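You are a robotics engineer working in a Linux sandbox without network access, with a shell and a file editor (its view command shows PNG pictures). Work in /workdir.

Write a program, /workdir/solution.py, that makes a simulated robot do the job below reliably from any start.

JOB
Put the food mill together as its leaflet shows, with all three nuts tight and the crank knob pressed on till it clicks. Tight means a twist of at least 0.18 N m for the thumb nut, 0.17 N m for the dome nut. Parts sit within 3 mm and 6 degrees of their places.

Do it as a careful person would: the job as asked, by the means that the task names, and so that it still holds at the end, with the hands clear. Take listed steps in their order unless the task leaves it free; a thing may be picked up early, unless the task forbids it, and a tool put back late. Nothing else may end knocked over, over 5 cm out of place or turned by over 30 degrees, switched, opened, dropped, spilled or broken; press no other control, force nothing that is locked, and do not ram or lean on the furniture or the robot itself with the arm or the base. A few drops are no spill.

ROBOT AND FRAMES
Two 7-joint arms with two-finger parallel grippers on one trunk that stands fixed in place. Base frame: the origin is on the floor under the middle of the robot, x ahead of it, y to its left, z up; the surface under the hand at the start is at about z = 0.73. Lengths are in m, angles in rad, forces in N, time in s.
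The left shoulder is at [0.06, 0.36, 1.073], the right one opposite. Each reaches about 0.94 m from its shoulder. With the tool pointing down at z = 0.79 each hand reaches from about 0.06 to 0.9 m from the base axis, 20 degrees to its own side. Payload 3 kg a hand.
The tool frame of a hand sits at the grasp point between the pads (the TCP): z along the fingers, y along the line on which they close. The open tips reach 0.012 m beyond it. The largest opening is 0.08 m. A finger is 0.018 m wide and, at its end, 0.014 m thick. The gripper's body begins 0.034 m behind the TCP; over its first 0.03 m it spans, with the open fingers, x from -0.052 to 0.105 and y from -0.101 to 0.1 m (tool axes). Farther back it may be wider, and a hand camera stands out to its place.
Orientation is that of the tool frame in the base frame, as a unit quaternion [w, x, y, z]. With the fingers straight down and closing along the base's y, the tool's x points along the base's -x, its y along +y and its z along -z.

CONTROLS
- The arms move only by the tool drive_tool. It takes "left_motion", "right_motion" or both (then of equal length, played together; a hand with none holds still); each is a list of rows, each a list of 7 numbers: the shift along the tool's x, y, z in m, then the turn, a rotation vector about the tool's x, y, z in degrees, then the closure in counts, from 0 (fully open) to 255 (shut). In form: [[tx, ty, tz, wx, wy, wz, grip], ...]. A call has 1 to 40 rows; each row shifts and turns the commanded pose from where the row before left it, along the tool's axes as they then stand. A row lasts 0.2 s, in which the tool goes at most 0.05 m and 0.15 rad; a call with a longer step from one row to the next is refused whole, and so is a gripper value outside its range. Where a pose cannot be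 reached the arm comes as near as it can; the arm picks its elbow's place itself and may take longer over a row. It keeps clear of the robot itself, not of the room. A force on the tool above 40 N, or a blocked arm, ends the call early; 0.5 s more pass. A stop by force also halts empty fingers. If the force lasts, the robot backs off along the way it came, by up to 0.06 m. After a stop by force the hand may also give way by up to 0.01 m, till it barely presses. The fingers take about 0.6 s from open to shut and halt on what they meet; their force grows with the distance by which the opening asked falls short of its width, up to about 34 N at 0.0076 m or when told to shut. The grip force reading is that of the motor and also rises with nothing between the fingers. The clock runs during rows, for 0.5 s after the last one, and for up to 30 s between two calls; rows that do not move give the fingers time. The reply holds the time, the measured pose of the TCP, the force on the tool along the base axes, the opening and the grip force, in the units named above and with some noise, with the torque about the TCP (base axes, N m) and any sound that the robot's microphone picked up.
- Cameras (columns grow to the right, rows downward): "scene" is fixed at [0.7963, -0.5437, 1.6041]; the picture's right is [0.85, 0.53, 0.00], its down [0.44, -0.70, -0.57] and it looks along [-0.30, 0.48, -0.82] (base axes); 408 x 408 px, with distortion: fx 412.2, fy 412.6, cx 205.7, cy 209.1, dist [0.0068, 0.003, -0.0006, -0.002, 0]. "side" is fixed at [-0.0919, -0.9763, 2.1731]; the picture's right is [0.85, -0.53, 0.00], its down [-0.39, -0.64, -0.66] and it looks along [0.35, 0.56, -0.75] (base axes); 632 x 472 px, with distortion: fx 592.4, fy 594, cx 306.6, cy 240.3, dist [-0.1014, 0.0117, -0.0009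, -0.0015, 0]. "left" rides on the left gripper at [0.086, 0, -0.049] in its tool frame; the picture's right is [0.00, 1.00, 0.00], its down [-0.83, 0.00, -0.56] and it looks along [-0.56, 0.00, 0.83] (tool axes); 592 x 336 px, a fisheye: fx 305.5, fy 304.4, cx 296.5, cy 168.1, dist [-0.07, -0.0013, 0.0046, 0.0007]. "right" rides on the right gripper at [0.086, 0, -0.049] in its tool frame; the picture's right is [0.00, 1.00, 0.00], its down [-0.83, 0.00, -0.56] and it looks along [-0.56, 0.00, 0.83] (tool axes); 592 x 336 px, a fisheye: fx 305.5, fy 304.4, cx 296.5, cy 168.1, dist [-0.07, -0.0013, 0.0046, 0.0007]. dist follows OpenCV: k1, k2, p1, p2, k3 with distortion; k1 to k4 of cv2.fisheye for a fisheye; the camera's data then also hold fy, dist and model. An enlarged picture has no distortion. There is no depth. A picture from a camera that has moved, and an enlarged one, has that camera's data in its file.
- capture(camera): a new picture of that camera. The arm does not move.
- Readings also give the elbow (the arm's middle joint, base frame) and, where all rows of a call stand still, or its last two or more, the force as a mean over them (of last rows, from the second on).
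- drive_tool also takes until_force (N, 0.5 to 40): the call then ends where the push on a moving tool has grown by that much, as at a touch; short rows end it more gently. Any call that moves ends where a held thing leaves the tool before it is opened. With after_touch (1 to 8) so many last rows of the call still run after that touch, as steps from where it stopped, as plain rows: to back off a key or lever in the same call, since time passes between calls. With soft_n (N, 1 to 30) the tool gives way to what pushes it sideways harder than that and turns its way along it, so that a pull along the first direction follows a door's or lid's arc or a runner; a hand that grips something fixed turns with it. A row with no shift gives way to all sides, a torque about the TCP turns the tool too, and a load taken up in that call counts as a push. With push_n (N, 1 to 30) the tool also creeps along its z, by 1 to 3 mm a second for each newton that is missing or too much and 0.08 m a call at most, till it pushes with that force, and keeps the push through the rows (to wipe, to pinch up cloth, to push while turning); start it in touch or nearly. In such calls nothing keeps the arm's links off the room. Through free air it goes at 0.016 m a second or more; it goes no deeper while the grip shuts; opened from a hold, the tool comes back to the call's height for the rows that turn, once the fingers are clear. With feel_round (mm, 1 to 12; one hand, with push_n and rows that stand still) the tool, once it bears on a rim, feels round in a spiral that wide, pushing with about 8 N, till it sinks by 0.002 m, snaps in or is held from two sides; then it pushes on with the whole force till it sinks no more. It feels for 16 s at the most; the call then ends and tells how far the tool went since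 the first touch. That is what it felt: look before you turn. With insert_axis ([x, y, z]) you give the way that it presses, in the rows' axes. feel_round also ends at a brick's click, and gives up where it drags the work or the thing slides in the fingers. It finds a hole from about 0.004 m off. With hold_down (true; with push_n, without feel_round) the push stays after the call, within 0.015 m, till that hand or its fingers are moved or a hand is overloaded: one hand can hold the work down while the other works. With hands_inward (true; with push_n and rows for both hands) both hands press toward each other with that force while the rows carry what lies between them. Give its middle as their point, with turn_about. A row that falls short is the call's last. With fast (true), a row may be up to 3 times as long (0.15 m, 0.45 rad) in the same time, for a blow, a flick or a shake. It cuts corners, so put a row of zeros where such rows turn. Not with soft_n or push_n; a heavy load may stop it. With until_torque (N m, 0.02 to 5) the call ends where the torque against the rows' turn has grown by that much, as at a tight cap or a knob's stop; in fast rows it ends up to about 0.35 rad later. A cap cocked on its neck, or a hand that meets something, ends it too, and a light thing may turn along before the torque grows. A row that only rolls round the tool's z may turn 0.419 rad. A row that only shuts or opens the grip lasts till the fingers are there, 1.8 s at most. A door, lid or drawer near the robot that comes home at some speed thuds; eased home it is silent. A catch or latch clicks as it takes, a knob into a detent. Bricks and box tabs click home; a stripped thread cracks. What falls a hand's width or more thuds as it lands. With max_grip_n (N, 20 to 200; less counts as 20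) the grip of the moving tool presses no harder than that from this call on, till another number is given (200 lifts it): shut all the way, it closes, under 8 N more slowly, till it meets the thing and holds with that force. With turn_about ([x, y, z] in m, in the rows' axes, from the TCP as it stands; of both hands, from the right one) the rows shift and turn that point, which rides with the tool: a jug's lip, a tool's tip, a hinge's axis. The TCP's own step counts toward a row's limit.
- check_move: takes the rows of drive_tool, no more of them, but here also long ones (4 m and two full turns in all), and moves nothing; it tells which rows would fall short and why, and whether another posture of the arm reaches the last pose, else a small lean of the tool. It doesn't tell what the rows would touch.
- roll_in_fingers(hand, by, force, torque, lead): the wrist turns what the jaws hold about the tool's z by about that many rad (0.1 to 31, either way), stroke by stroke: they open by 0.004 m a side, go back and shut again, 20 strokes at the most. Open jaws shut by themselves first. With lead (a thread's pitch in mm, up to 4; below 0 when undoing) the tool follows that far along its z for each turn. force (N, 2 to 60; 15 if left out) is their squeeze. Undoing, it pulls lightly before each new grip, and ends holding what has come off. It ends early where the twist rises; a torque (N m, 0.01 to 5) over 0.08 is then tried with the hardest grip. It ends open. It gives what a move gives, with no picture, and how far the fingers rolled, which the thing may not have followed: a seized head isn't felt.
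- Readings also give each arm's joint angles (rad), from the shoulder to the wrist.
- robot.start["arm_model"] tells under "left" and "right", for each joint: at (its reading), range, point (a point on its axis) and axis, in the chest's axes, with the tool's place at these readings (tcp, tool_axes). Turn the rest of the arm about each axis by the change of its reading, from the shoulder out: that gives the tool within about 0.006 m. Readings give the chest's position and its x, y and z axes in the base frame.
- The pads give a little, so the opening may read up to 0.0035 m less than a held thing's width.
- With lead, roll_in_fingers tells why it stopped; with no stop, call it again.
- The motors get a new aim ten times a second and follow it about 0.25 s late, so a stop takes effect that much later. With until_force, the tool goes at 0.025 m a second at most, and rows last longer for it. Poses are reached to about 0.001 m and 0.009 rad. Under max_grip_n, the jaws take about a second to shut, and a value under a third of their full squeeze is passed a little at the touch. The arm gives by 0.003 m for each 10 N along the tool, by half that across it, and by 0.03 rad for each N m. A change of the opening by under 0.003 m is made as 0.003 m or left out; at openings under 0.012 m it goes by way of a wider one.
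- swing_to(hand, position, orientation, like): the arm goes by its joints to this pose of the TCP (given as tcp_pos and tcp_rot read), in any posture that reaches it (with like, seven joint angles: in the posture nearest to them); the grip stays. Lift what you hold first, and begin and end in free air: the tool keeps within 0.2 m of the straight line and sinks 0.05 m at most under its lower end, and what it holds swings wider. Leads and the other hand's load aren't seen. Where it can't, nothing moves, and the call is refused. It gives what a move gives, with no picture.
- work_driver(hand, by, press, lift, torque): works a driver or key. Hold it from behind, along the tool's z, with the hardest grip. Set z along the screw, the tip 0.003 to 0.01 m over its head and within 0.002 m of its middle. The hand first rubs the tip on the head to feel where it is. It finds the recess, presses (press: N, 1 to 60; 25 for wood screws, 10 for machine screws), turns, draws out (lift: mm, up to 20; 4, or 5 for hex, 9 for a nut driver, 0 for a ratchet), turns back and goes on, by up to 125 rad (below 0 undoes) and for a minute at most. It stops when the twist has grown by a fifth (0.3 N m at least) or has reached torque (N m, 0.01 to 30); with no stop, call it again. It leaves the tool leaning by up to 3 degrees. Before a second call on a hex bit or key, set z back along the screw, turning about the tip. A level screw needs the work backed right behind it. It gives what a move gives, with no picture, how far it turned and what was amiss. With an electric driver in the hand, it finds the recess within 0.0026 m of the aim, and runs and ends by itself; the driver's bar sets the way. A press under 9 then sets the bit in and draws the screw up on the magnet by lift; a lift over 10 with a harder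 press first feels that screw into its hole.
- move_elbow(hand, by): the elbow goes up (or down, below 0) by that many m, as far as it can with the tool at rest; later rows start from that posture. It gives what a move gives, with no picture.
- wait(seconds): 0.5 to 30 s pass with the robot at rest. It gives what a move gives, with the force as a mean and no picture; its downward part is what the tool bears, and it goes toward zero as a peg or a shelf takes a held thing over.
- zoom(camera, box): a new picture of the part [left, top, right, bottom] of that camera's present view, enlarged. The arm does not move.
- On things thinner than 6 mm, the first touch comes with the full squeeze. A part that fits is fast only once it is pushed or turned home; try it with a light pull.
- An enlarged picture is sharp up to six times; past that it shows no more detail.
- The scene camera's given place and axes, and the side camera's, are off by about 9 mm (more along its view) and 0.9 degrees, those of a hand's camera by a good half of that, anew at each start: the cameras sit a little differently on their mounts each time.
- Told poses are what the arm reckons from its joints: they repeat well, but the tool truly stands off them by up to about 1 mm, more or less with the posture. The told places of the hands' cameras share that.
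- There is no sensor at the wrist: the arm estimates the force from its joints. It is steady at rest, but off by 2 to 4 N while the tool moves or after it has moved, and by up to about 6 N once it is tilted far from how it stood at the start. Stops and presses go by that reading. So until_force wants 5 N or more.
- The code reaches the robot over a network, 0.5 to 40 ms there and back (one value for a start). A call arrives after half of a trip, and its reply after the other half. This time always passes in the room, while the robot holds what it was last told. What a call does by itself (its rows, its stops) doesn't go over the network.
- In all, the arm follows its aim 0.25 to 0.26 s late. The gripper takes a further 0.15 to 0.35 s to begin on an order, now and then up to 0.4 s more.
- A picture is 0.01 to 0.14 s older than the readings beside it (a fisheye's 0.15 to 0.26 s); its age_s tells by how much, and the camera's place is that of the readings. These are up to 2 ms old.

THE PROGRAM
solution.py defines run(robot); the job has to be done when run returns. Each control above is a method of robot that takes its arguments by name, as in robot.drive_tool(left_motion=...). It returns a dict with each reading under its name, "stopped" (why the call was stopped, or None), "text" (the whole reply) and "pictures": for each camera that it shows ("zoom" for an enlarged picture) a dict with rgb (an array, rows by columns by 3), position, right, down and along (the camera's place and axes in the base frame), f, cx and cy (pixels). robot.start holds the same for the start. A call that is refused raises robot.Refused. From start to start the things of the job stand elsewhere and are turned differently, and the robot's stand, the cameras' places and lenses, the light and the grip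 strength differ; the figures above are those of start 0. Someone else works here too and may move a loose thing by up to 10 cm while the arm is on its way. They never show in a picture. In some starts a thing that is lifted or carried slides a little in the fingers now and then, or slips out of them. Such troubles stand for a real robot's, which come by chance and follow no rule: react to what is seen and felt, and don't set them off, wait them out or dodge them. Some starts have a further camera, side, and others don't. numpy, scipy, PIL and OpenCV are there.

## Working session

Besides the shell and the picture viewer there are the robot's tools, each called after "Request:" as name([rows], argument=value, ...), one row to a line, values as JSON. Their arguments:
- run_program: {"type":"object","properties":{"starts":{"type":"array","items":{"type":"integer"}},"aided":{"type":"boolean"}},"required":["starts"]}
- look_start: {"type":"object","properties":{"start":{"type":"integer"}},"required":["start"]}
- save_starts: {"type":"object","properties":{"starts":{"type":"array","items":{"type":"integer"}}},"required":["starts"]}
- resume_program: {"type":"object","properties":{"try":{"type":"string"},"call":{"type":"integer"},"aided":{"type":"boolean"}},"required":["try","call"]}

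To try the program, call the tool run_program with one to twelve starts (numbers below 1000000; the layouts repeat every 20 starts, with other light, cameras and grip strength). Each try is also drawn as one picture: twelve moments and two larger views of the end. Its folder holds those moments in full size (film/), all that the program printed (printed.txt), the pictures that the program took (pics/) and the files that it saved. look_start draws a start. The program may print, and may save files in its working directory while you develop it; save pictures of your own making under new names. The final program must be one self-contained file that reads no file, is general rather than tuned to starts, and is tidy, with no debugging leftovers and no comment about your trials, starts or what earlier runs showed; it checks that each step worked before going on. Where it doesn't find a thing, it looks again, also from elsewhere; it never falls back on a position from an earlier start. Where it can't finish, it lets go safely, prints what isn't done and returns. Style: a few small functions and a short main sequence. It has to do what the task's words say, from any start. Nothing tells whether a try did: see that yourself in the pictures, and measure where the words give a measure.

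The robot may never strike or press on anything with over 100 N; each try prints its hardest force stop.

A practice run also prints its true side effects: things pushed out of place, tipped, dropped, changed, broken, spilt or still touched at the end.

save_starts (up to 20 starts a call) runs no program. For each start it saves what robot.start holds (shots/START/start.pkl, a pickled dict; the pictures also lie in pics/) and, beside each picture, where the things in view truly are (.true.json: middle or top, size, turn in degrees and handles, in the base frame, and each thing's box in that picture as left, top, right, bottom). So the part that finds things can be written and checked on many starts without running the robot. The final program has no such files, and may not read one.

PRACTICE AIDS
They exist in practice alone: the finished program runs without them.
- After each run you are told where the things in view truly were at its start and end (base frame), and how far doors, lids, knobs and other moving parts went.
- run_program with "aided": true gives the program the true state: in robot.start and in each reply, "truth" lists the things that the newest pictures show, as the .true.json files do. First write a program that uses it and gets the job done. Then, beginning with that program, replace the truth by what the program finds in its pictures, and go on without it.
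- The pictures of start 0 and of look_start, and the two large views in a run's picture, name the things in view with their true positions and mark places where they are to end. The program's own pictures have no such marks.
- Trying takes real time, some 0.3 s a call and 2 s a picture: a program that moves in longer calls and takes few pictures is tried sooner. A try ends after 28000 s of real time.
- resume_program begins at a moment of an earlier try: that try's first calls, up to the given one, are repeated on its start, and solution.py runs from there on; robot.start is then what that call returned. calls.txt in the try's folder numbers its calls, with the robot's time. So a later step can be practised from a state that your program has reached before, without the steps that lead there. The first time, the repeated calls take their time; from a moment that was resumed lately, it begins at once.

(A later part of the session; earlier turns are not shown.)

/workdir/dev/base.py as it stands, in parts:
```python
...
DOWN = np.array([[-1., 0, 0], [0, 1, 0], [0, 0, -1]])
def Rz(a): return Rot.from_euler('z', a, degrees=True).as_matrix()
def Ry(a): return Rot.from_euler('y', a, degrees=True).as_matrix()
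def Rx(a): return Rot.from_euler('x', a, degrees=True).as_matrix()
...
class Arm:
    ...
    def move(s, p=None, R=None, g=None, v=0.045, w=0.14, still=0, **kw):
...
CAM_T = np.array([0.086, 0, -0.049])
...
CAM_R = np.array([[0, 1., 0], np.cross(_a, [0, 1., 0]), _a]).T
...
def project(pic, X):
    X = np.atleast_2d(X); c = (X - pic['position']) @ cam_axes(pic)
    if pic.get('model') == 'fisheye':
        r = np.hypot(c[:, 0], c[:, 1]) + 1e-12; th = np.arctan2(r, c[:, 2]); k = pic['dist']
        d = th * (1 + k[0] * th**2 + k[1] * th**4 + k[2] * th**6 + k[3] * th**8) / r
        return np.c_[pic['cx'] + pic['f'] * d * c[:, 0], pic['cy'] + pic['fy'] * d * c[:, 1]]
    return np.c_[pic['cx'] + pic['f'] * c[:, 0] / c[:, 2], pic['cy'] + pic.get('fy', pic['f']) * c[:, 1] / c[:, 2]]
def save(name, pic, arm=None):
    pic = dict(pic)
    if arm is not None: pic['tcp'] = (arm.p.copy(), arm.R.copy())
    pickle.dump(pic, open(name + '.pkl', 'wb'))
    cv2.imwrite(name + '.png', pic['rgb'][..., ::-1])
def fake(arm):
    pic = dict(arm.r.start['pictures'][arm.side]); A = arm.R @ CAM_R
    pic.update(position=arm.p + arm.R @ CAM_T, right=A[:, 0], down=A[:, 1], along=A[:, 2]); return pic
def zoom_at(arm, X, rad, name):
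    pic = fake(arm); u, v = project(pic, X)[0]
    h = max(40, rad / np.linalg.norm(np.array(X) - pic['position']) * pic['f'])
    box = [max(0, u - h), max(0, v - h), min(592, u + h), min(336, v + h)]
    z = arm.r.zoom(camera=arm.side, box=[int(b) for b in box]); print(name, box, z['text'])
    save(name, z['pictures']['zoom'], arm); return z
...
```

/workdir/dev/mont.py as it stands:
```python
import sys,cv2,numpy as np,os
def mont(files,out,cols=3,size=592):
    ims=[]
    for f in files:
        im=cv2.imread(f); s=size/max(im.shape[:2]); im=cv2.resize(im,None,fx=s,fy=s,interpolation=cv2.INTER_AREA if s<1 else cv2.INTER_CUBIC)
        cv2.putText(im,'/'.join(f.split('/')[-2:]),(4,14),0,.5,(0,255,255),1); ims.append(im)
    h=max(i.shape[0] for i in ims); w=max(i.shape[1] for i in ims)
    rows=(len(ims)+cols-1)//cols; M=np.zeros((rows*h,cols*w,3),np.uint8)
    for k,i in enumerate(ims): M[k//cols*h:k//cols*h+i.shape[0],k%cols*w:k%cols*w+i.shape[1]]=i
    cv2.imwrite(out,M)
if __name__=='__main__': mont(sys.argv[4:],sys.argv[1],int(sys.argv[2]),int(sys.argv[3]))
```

```bash
cd /workdir; d=$(ls -d runs/*|tail -1); cat $d/printed.txt; cd $d; python3 ../../dev/mont.py ../../v/a.png 3 592 fing0.png fing180.png fing255.png fz?.png fo?.png;  python3 ../../dev/mont.py ../../v/b.png 3 592 hand*.png
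```

```text
[0 0 0] (0, 0, 0) 1 0 err mm [ 0.   0.  -0.1] deg [0. 0. 0.] [-0.2, 0.0, 0.0] 0.8
[0.  0.  0.1] (0, 0, 0) 3 0 err mm [ 0.3 -0.3  0.2] deg [0. 0. 0.] [-0.6, -0.1, -1.4] 1.9
[0 0 0] (0, 0, 0) 1 0 err mm [ 0.1 -0.4 -0.1] deg [0. 0. 0.] [-0.7, -0.1, -1.0] 2.6
[0 0 0] (0, 0, 0) 1 5 err mm [ 0.1 -0.4 -0.1] deg [0. 0. 0.] [-0.6, -0.1, -0.9] 4.3
[0.    0.    0.005] (0, 0, 0) 2 0 err mm [ 0.1 -0.5  0.2] deg [0. 0. 0.] [-0.5, -0.9, -0.3] 5.2
[0.    0.    0.005] (0, 0, 0) 2 0 err mm [ 0.  -0.6  0. ] deg [0. 0. 0.] [-1.3, -0.7, 0.1] 6.1
[0.    0.    0.005] (0, 0, 0) 2 0 err mm [ 0.  -0.6  0.1] deg [0. 0. 0.] [-1.3, -0.8, -0.3] 7.0
[0.    0.    0.005] (0, 0, 0) 2 0 err mm [-0.1 -0.7 -0.2] deg [0. 0. 0.] [-1.5, -0.4, -0.8] 7.9
[0.    0.    0.005] (0, 0, 0) 2 0 err mm [-0.1 -0.6 -0.3] deg [0. 0. 0.] [-1.5, 0.1, -1.8] 8.8
[0.0003 0.     0.    ] (0, 0, 0) 1 0 err mm [ 0.2 -0.6 -0.2] deg [0. 0. 0.] [-1.5, 0.1, -1.7] 9.6
[0.0003 0.     0.    ] (0, 0, 0) 1 0 err mm [-0.2  0.3  0.1] deg [0. 0. 0.] [-1.0, 0.1, -1.0] 10.3
[0.0003 0.     0.    ] (0, 0, 0) 1 0 err mm [0.2 0.2 0.1] deg [0. 0. 0.] [-1.0, 0.1, -0.9] 11.0
[0.0003 0.     0.    ] (0, 0, 0) 1 0 err mm [ 0.5  0.2 -0. ] deg [0. 0. 0.] [-1.0, 0.0, -1.0] 11.7
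[0.0003 0.     0.    ] (0, 0, 0) 1 0 err mm [-0.  -0.6 -0. ] deg [0. 0. 0.] [-0.6, 0.5, -0.1] 12.4
[-0.0003  0.      0.    ] (0, 0, 0) 1 0 err mm [-0.3 -0.5 -0.2] deg [0. 0. 0.] [-0.6, 0.5, -0.1] 13.1
[-0.0003  0.      0.    ] (0, 0, 0) 1 0 err mm [ 0.3  0.1 -0.4] deg [0. 0. 0.] [-1.2, 0.2, -0.5] 13.8
[-0.0003  0.      0.    ] (0, 0, 0) 1 0 err mm [ 0.1  0.1 -0.3] deg [0. 0. 0.] [-1.2, 0.3, -0.6] 14.5
[-0.0003  0.      0.    ] (0, 0, 0) 1 0 err mm [-0.2  0.1 -0.3] deg [0. 0. 0.] [-1.2, 0.3, -0.6] 15.2
[-0.0003  0.      0.    ] (0, 0, 0) 1 0 err mm [-0.5  0.1 -0.3] deg [0. 0. 0.] [-1.2, 0.4, -0.6] 15.9
[0.     0.0005 0.    ] (0, 0, 0) 1 0 err mm [ 0.4  0.4 -0.4] deg [0. 0. 0.] [-0.9, 0.3, -0.1] 16.7
[0.     0.0005 0.    ] (0, 0, 0) 1 0 err mm [ 0.4 -0.2 -0.3] deg [0. 0. 0.] [-0.9, 0.3, -0.1] 17.4
[0.     0.0005 0.    ] (0, 0, 0) 1 0 err mm [-0.3  0.  -0.1] deg [0. 0. 0.] [-0.1, 1.4, -0.4] 18.1
[0.     0.0005 0.    ] (0, 0, 0) 1 0 err mm [-0.3 -0.6 -0.1] deg [0. 0. 0.] [-0.1, 1.5, -0.3] 18.8
[0.    0.    0.002] (0, 0, 0) 1 0 err mm [ 0.6 -0.1 -0.1] deg [0. 0. 0.] [-1.6, -1.1, 0.9] 19.5
[0.    0.    0.002] (0, 0, 0) 1 0 err mm [ 0.6  0.1 -0.1] deg [0. 0. 0.] [-0.9, -0.3, -0.7] 20.2
[0.    0.    0.002] (0, 0, 0) 1 0 err mm [ 0.5  0.1 -0.1] deg [0. 0. 0.] [-0.4, -0.5, 0.0] 20.9
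[0.    0.    0.002] (0, 0, 0) 1 0 err mm [ 0.4 -0.1 -0.3] deg [0. 0. 0.] [-1.9, -0.3, -0.6] 21.6
[ 0.0038 -0.004   0.0192] (0, 0, 0) 3 0 err mm [ 0.3 -0.1  0.3] deg [0. 0. 0.] [-1.3, 0.2, 1.1] 22.8
[ 0.0031 -0.0161  0.0108] (0, 0, 0) 3 0 err mm [ 0.1  0.  -0.3] deg [0. 0. 0.] [-1.6, 1.1, -1.2] 23.9
[ 0.0391  0.0284 -0.0211] (0, 0, 0) 3 0 err mm [ 0.1 -0.9 -0.4] deg [ 0.   -0.11  0.  ] [-0.6, -1.1, -1.8] 25.0
[-0.038  -0.0187  0.0012] (0, 0, 0) 3 0 err mm [-0.  -0.7  0.3] deg [0.   0.11 0.  ] [-1.0, 1.4, -0.8] 26.1
[-0.0698 -0.0066 -0.0374] (0, 0, 0) 3 0 err mm [ 1.1 -0.4  0.8] deg [0.   0.11 0.  ] [-1.1, -0.3, -1.5] 27.2
[-0.022  -0.0163 -0.0095] (0, 0, 0) 3 0 err mm [0.4 0.  0.1] deg [0. 0. 0.] [-1.2, 0.7, -0.6] 28.3
[ 0.0123  0.0313 -0.0039] (0, 0, 0) 3 0 err mm [ 0.5 -0.4  0.6] deg [0. 0. 0.] [-1.2, -0.8, 0.2] 29.6
[ 0.041  -0.02    0.0105] (0, 0, 0) 3 0 err mm [-0.3 -0.5  0.3] deg [0. 0. 0.] [-0.7, 0.1, -1.0] 30.7
[0 0 0] (0, 0, 30) 5 0 err mm [ 0.  -0.6  0.5] deg [-0.03 -0.11 -0.02] [-2.6, 0.7, -0.9] 32.3
[0 0 0] (0, 0, 30) 5 0 err mm [-0.5 -0.   0.3] deg [-0.1   0.06 -0.  ] [-1.1, -0.7, -0.7] 33.8
[0 0 0] (0, 0, 30) 5 0 err mm [0.1 0.3 0.2] deg [-0.16  0.16  0.  ] [-0.2, -1.3, -2.3] 35.3
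[0 0 0] (0, 0, -30) 5 0 err mm [ 0.1 -0.4  0. ] deg [-0.1   0.06  0.1 ] [-0.9, 0.2, -2.2] 36.8
[0 0 0] (0, 0, -30) 5 0 err mm [-0.1 -0.1 -0.1] deg [-0.11  0.03  0.09] [-1.0, 0.1, -0.8] 38.4
[0 0 0] (0, 0, -30) 5 0 err mm [ 0.  -0.4 -0.2] deg [0.   0.   0.34] [-0.1, 0.1, -1.1] 39.9
[0 0 0] (0, 0.2, 0) 1 0 err mm [-0.1 -0.3 -0.2] deg [ 0.   -0.2   0.11] [-0.2, 0.1, -1.2] 40.6
[0 0 0] (0, 0.2, 0) 1 0 err mm [-0.1 -0.3 -0.2] deg [ 0.   -0.4   0.11] [-0.1, 0.1, -1.1] 41.3
[0 0 0] (0, 0.2, 0) 1 0 err mm [ 0.8 -0.1  0.7] deg [0.12 0.09 0.11] [-1.0, 1.6, -1.6] 42.0
[0 0 0] (0, 0.2, 0) 1 0 err mm [ 0.5 -0.1  0.5] deg [ 0.12 -0.11  0.11] [-1.2, 1.6, -1.6] 42.7
[0 0 0] (0, 0, 0) 1 0 err mm [ 0.5 -0.1  0.5] deg [ 0.12 -0.11  0.11] [-1.1, 1.6, -1.6] 43.4
{'stopped': None, 'text': 'right hand would fall short: row 2 (row 2: the arm is stretched; short by 0.197 m and 0.0 rad; no clear posture reaches the last pose from here)', 'right hand would fall short': 'row 2 (row 2: the arm is stretched; short by 0.197 m and 0.0 rad; no clear posture reaches the last pose from here)', 'truth': [{'name': 'mill hopper', 'centre': [0.581, -0.252, 0.799], 'size': [0.226, 0.289, 0.139], 'yaw': -91.0, 'tilt': 0, 'foot_top_z': [0.73, 0.869]}, {'name': 'sieve disc', 'centre': [0.675, 0.125, 0.757], 'size': [0.12, 0.12, 0.019], 'yaw': 90.0, 'tilt': 0, 'foot_top_z': [0.748, 0.767]}, {'name': 'paddle rotor', 'centre': [0.675, -0.025, 0.797], 'size': [0.112, 0.112, 0.105], 'yaw': -90.0, 'tilt': 0, 'foot_top_z': [0.744, 0.849]}, {'name': 'cross bar', 'centre': [0.575, 0.05, 0.751], 'size': [0.226, 0.028, 0.006], 'yaw': -90.0, 'tilt': 0, 'foot_top_z': [0.748, 0.754]}, {'name': 'bearing bush', 'centre': [0.51, -0.06, 0.747], 'size': [0.025, 0.024, 0.015], 'yaw': 90.0, 'tilt': 0, 'foot_top_z': [0.74, 0.755]}, {'name':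 'crank arm', 'centre': [0.51, 0.121, 0.763], 'size': [0.088, 0.021, 0.03], 'yaw': -90.0, 'tilt': 0, 'foot_top_z': [0.748, 0.778]}, {'name': 'thumb nut', 'centre': [0.405, 0.186, 0.74], 'size': [0.026, 0.025, 0.015], 'yaw': 80.0, 'tilt': 24, 'foot_top_z': [0.727, 0.752]}, {'name': 'thumb nut', 'centre': [0.399, 0.082, 0.737], 'size': [0.026, 0.025, 0.015], 'yaw': -122.0, 'tilt': 0, 'foot_top_z': [0.73, 0.745]}, {'name': 'dome nut', 'centre': [0.464, 0.161, 0.748], 'size': [0.025, 0.024, 0.017], 'yaw': -122.0, 'tilt': 0, 'foot_top_z': [0.74, 0.757]}, {'name': 'crank knob', 'centre': [0.531, 0.0, 0.753], 'size': [0.028, 0.028, 0.042], 'yaw': -87.0, 'tilt': 84, 'foot_top_z': [0.737, 0.769]}, {'name': 'shaker beaker', 'centre': [0.63, 0.27, 0.796], 'size': [0.06, 0.06, 0.132], 'yaw': -90.0, 'tilt': 0, 'foot_top_z': [0.73, 0.862]}, {'name': 'food mill leaflet', 'centre': [0.875, -0.18, 0.863], 'size': [0.42, 0.193, 0.265], 'yaw': -92.0, 'tilt': 0, 'foot_top_z': [0.73, 0.995]}, {'name': 'wooden tray', 'centre': [0.56, -0.505, 0.747], 'size': [0.24, 0.305, 0.035], 'yaw': -90.0, 'tilt': 0, 'foot_top_z': [0.73, 0.765]}, {'name': 'sealing ring', 'centre': [0.527, 0.275, 0.75], 'size': [0.06, 0.06, 0.004], 'yaw': 90.0, 'tilt': 0, 'foot_top_z': [0.748, 0.752]}, {'name': 'tea towel', 'centre': [0.538, -0.529, 0.759], 'corners': [[0.426, -0.484, 0.749], [0.418, -0.603, 0.748], [0.687, -0.484, 0.737], [0.658, -0.447, 0.743]], 'top_z': 0.818, 'own_corners': [[0.687, -0.484, 0.737], [0.55, -0.507, 0.737], [0.418, -0.603, 0.748], [0.509, -0.542, 0.788]], 'lies_open': 0.19}, {'name': 'mill parts board', 'centre': [0.58, 0.05, 0.744], 'size': [0.29, 0.33, 0.029], 'yaw': -90.0, 'tilt': 0, 'foot_top_z': [0.73, 0.759]}], 'pictures': {}}
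{'stopped': None, 'text': 'every row is in reach', 'every row is in reach': '', 'truth': [{'name': 'mill hopper', 'centre': [0.581, -0.252, 0.799], 'size': [0.226, 0.289, 0.139], 'yaw': -91.0, 'tilt': 0, 'foot_top_z': [0.73, 0.869]}, {'name': 'sieve disc', 'centre': [0.675, 0.125, 0.757], 'size': [0.12, 0.12, 0.019], 'yaw': 90.0, 'tilt': 0, 'foot_top_z': [0.748, 0.767]}, {'name': 'paddle rotor', 'centre': [0.675, -0.025, 0.797], 'size': [0.112, 0.112, 0.105], 'yaw': -90.0, 'tilt': 0, 'foot_top_z': [0.744, 0.849]}, {'name': 'cross bar', 'centre': [0.575, 0.05, 0.751], 'size': [0.226, 0.028, 0.006], 'yaw': -90.0, 'tilt': 0, 'foot_top_z': [0.748, 0.754]}, {'name': 'bearing bush', 'centre': [0.51, -0.06, 0.747], 'size': [0.025, 0.024, 0.015], 'yaw': 90.0, 'tilt': 0, 'foot_top_z': [0.74, 0.755]}, {'name': 'crank arm', 'centre': [0.51, 0.121, 0.763], 'size': [0.088, 0.021, 0.03], 'yaw': -90.0, 'tilt': 0, 'foot_top_z': [0.748, 0.778]}, {'name': 'thumb nut', 'centre': [0.405, 0.186, 0.74], 'size': [0.026, 0.025, 0.015], 'yaw': 80.0, 'tilt': 24, 'foot_top_z': [0.727, 0.752]}, {'name': 'thumb nut', 'centre': [0.399, 0.082, 0.737], 'size': [0.026, 0.025, 0.015], 'yaw': -122.0, 'tilt': 0, 'foot_top_z': [0.73, 0.745]}, {'name': 'dome nut', 'centre': [0.464, 0.161, 0.748], 'size': [0.025, 0.024, 0.017], 'yaw': -122.0, 'tilt': 0, 'foot_top_z': [0.74, 0.757]}, {'name': 'crank knob', 'centre': [0.531, 0.0, 0.753], 'size': [0.028, 0.028, 0.042], 'yaw': -87.0, 'tilt': 84, 'foot_top_z': [0.737, 0.769]}, {'name': 'shaker beaker', 'centre': [0.63, 0.27, 0.796], 'size': [0.06, 0.06, 0.132], 'yaw': -90.0, 'tilt': 0, 'foot_top_z': [0.73, 0.862]}, {'name': 'food mill leaflet', 'centre': [0.875, -0.18, 0.863], 'size': [0.42, 0.193, 0.265], 'yaw': -92.0, 'tilt': 0, 'foot_top_z': [0.73, 0.995]}, {'name':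 'wooden tray', 'centre': [0.56, -0.505, 0.747], 'size': [0.24, 0.305, 0.035], 'yaw': -90.0, 'tilt': 0, 'foot_top_z': [0.73, 0.765]}, {'name': 'sealing ring', 'centre': [0.527, 0.275, 0.75], 'size': [0.06, 0.06, 0.004], 'yaw': 90.0, 'tilt': 0, 'foot_top_z': [0.748, 0.752]}, {'name': 'tea towel', 'centre': [0.538, -0.529, 0.759], 'corners': [[0.426, -0.484, 0.749], [0.418, -0.603, 0.748], [0.687, -0.484, 0.737], [0.658, -0.447, 0.743]], 'top_z': 0.818, 'own_corners': [[0.687, -0.484, 0.737], [0.55, -0.507, 0.737], [0.418, -0.603, 0.748], [0.509, -0.542, 0.788]], 'lies_open': 0.19}, {'name': 'mill parts board', 'centre': [0.58, 0.05, 0.744], 'size': [0.29, 0.33, 0.029], 'yaw': -90.0, 'tilt': 0, 'foot_top_z': [0.73, 0.759]}], 'pictures': {}}
move right [ 0.45 -0.3   1.05] -> [ 0.4499 -0.3001  1.05  ] ang 0.2 F [-0.7, -0.3, -1.4] op 0.08 None []
move right [ 0.4499 -0.3001  1.05  ] -> [ 0.4502 -0.3     1.0501] ang 0.26 F [-0.4, -1.0, -1.1] op 0.08 None []
move right [ 0.4502 -0.3     1.0501] -> [ 0.4502 -0.3     1.0501] ang 0.0 F [-0.4, -1.0, -1.1] op 0.049 None []
move right [ 0.4502 -0.3     1.0501] -> [ 0.4502 -0.3     1.0501] ang 0.0 F [-0.4, -1.0, -1.1] op 0.024 None []
move right [ 0.4502 -0.3     1.0501] -> [ 0.4502 -0.3     1.0501] ang 0.0 F [-0.4, -1.0, -1.2] op 0.0 None []
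4.68 times; it has an f, cx and cy of its own {'position': array([ 0.365 , -0.2996,  1.0994]), 'right': array([ 0.0027,  1.    , -0.0002]), 'down': array([ 0.8277, -0.0022,  0.5612]), 'along': array([ 0.5612, -0.0017, -0.8277]), 'f': 1430.7, 'cx': 298.8, 'cy': -326.0, 'age_s': 0.233}
2.44 times; it has an f, cx and cy of its own {'position': array([ 0.365 , -0.2996,  1.0994]), 'right': array([ 0.0027,  1.    , -0.0002]), 'down': array([ 0.8277, -0.0022,  0.5612]), 'along': array([ 0.5612, -0.0017, -0.8277]), 'f': 745.1, 'cx': 297.5, 'cy': -128.7, 'age_s': 0.229}
refused 380 is not a number from 0 to 336
move right [ 0.4502 -0.3     1.0501] -> [ 0.4502 -0.3     1.0501] ang 0.0 F [-0.4, -1.0, -1.1] op 0.08 None []
move right [ 0.45 -0.1   1.  ] -> [ 0.4491 -0.0998  0.9998] ang 0.34 F [-1.8, -1.0, -1.2] op 0.08 None []
move left [0.45 0.3  1.12] -> [0.4488 0.3002 1.1199] ang 0.26 F [1.1, -0.7, 0.3] op 0.08 None []
move left [0.45   0.2313 1.1021] -> [0.4508 0.2313 1.1015] ang 0.39 F [-1.0, -1.2, 0.4] op 0.08 None []
hand0 [np.float64(194.16613731156087), np.float64(67.8176938144657), np.float64(397.7276879619095), np.float64(271.37924446481435)] 2.62 times; it has an f, cx and cy of its own
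hand0f [np.float64(256.09577830927424), np.float64(100.71326978304415), np.float64(336.09577830927424), np.float64(180.71326978304415)] 7.19 times; it has an f, cx and cy of its own
move right [ 0.4491 -0.0998  0.9998] -> [ 0.4495 -0.0996  0.9997] ang 0.4 F [-0.5, 0.2, -0.1] op 0.08 None []
hand1 [np.float64(194.16613731156087), np.float64(67.8176938144657), np.float64(397.7276879619095), np.float64(271.37924446481435)] 2.62 times; it has an f, cx and cy of its own
hand1f [np.float64(252.6522949705985), np.float64(97.2697864443684), np.float64(339.53926164794996), np.float64(184.1567531217199)] 6.60 times; it has an f, cx and cy of its own
move right [ 0.4495 -0.0996  0.9997] -> [ 0.4495 -0.0996  0.9997] ang 0.0 F [-0.6, 0.2, 0.0] op 0.0231 None []
hand2f [np.float64(256.09577830927424), np.float64(100.71326978304415), np.float64(336.09577830927424), np.float64(180.71326978304415)] 7.19 times; it has an f, cx and cy of its own
```

View /workdir/v/a.png

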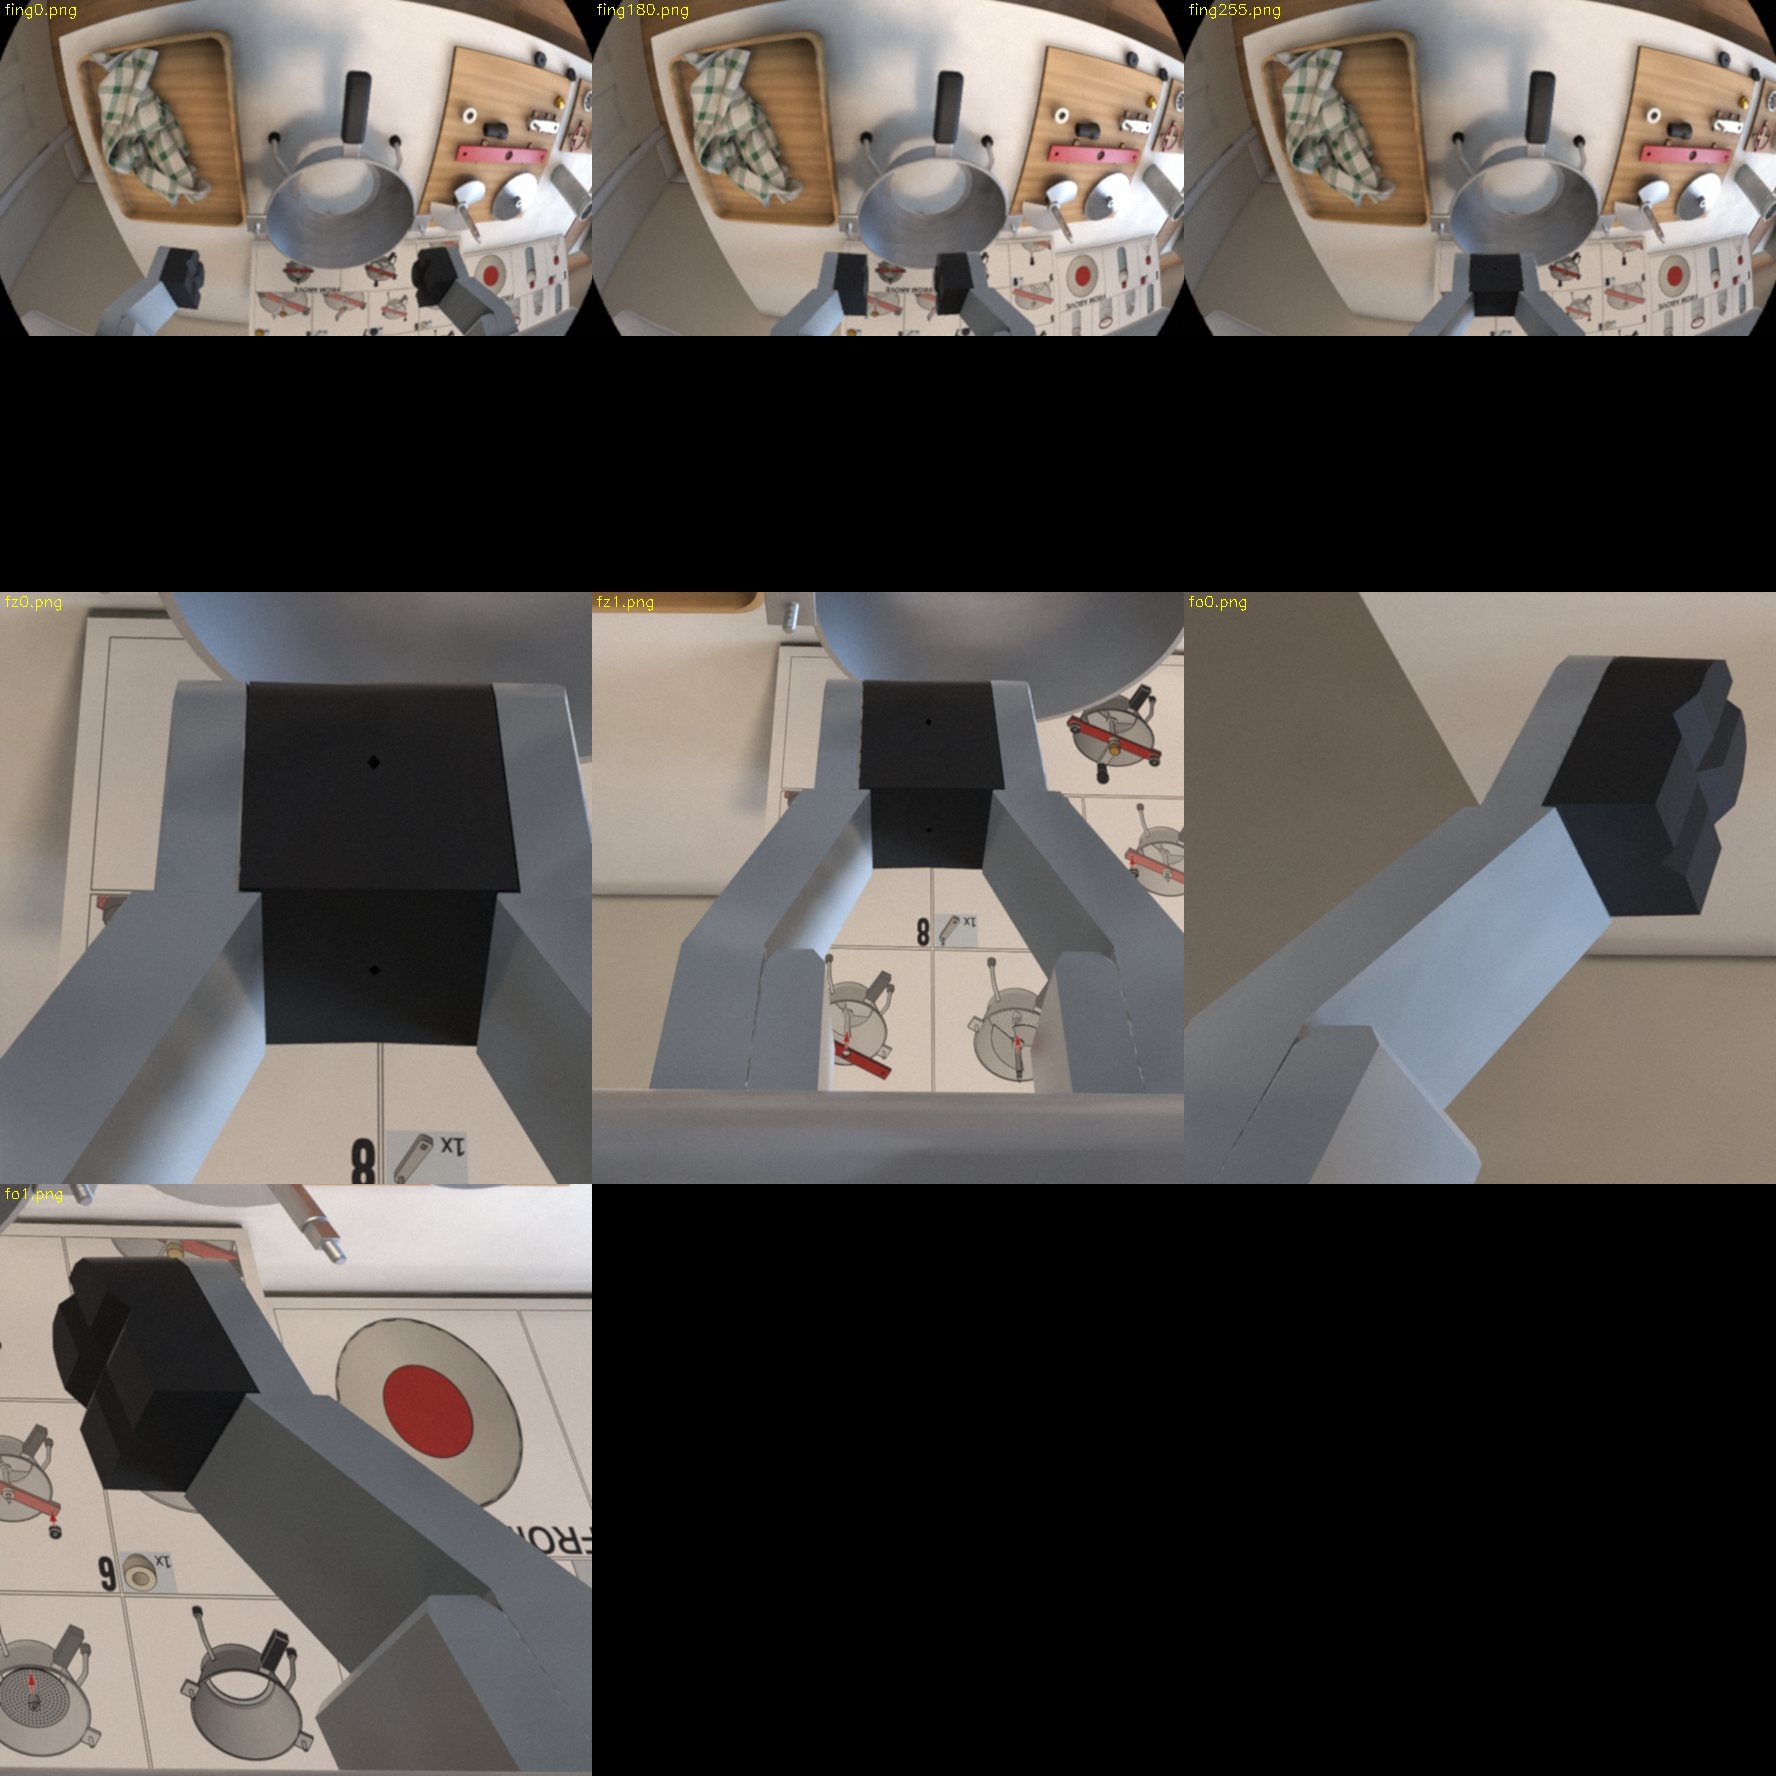

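View /workdir/v/b.png

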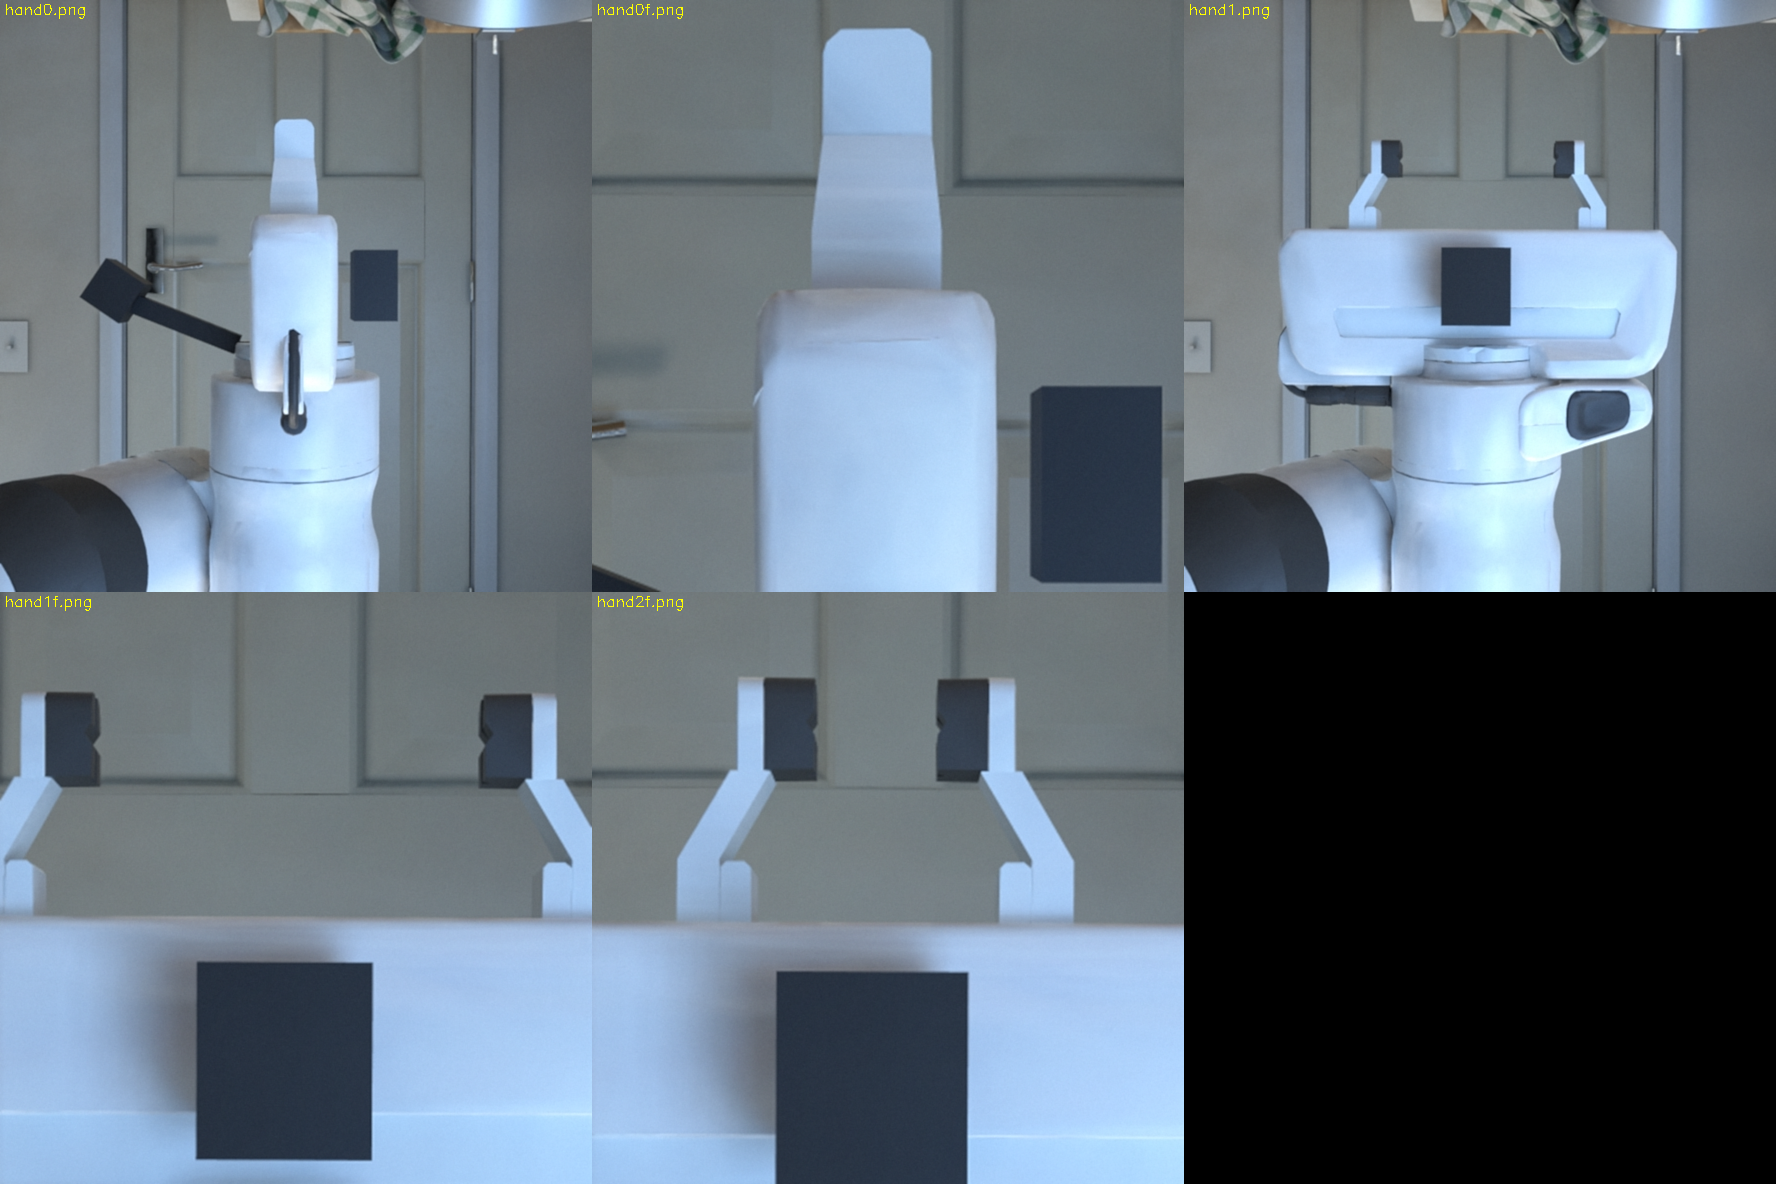

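```bash
cd /workdir; cat > dev/e4.py <<'EOF'
def run(robot):
    R = Arm(robot, 'right'); L = Arm(robot, 'left')
    T = {t['name']: t for t in robot.start['truth']}
    X = np.array(T['sieve disc']['centre']); X[2] = 0.751
    for A, B, park in ((R, L, [0.4, 0.45, 1.15]), (L, R, [0.4, -0.45, 1.15])):
        B.move(park, DOWN)
        s = A.side[0]; y0 = 35 if s == 'r' else -20
        for k, (yaw, pitch, roll, d) in enumerate([(0, -30, 0, .25), (0, 0, 0, .26), (0, 20, 0, .33), (-55, 0, 0, .26), (-55, -20, 0, .25), (55, 0, 0, .26), (55, -20, 0, .25), (0, -15, 25, .27), (0, -15, -25, .27), (0, 0, 0, .36)]):
            Rm = Rz(yaw + y0) @ Rx(roll) @ Ry(-pitch) @ DOWN
            p = X - d * (Rm @ CAM_R)[:, 2] - Rm @ CAM_T
            r = A.move(p, Rm, still=2)
            zoom_at(A, X, 0.075, f'cal_{s}{k}')
            pickle.dump(r[A.side + '_joint angles'], open(f'q_{s}{k}.pkl', 'wb'))
        A.move([0.42, -0.1 if s == 'r' else 0.1, 1.05], DOWN)
        for g in (0, 128, 255):
            r = A.move(g=g, still=4); o = r[A.side + '_opening']
            for sg in ((-1, 1) if g < 255 else (0,)):
                u, v = project(fake(A), A.p + A.R @ [0, sg * (o / 2 + 0.008), 0])[0]
                z = robot.zoom(camera=A.side, box=[int(u - 55), 226, int(u + 55), 336]); z['pictures']['zoom']['opening'] = o
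                save(f'fin_{s}{g}_{sg}', z['pictures']['zoom'], A)
        A.move(g=0, still=3)
EOF
cat dev/base.py dev/e4.py > solution.py
```

```text
(no output)
```

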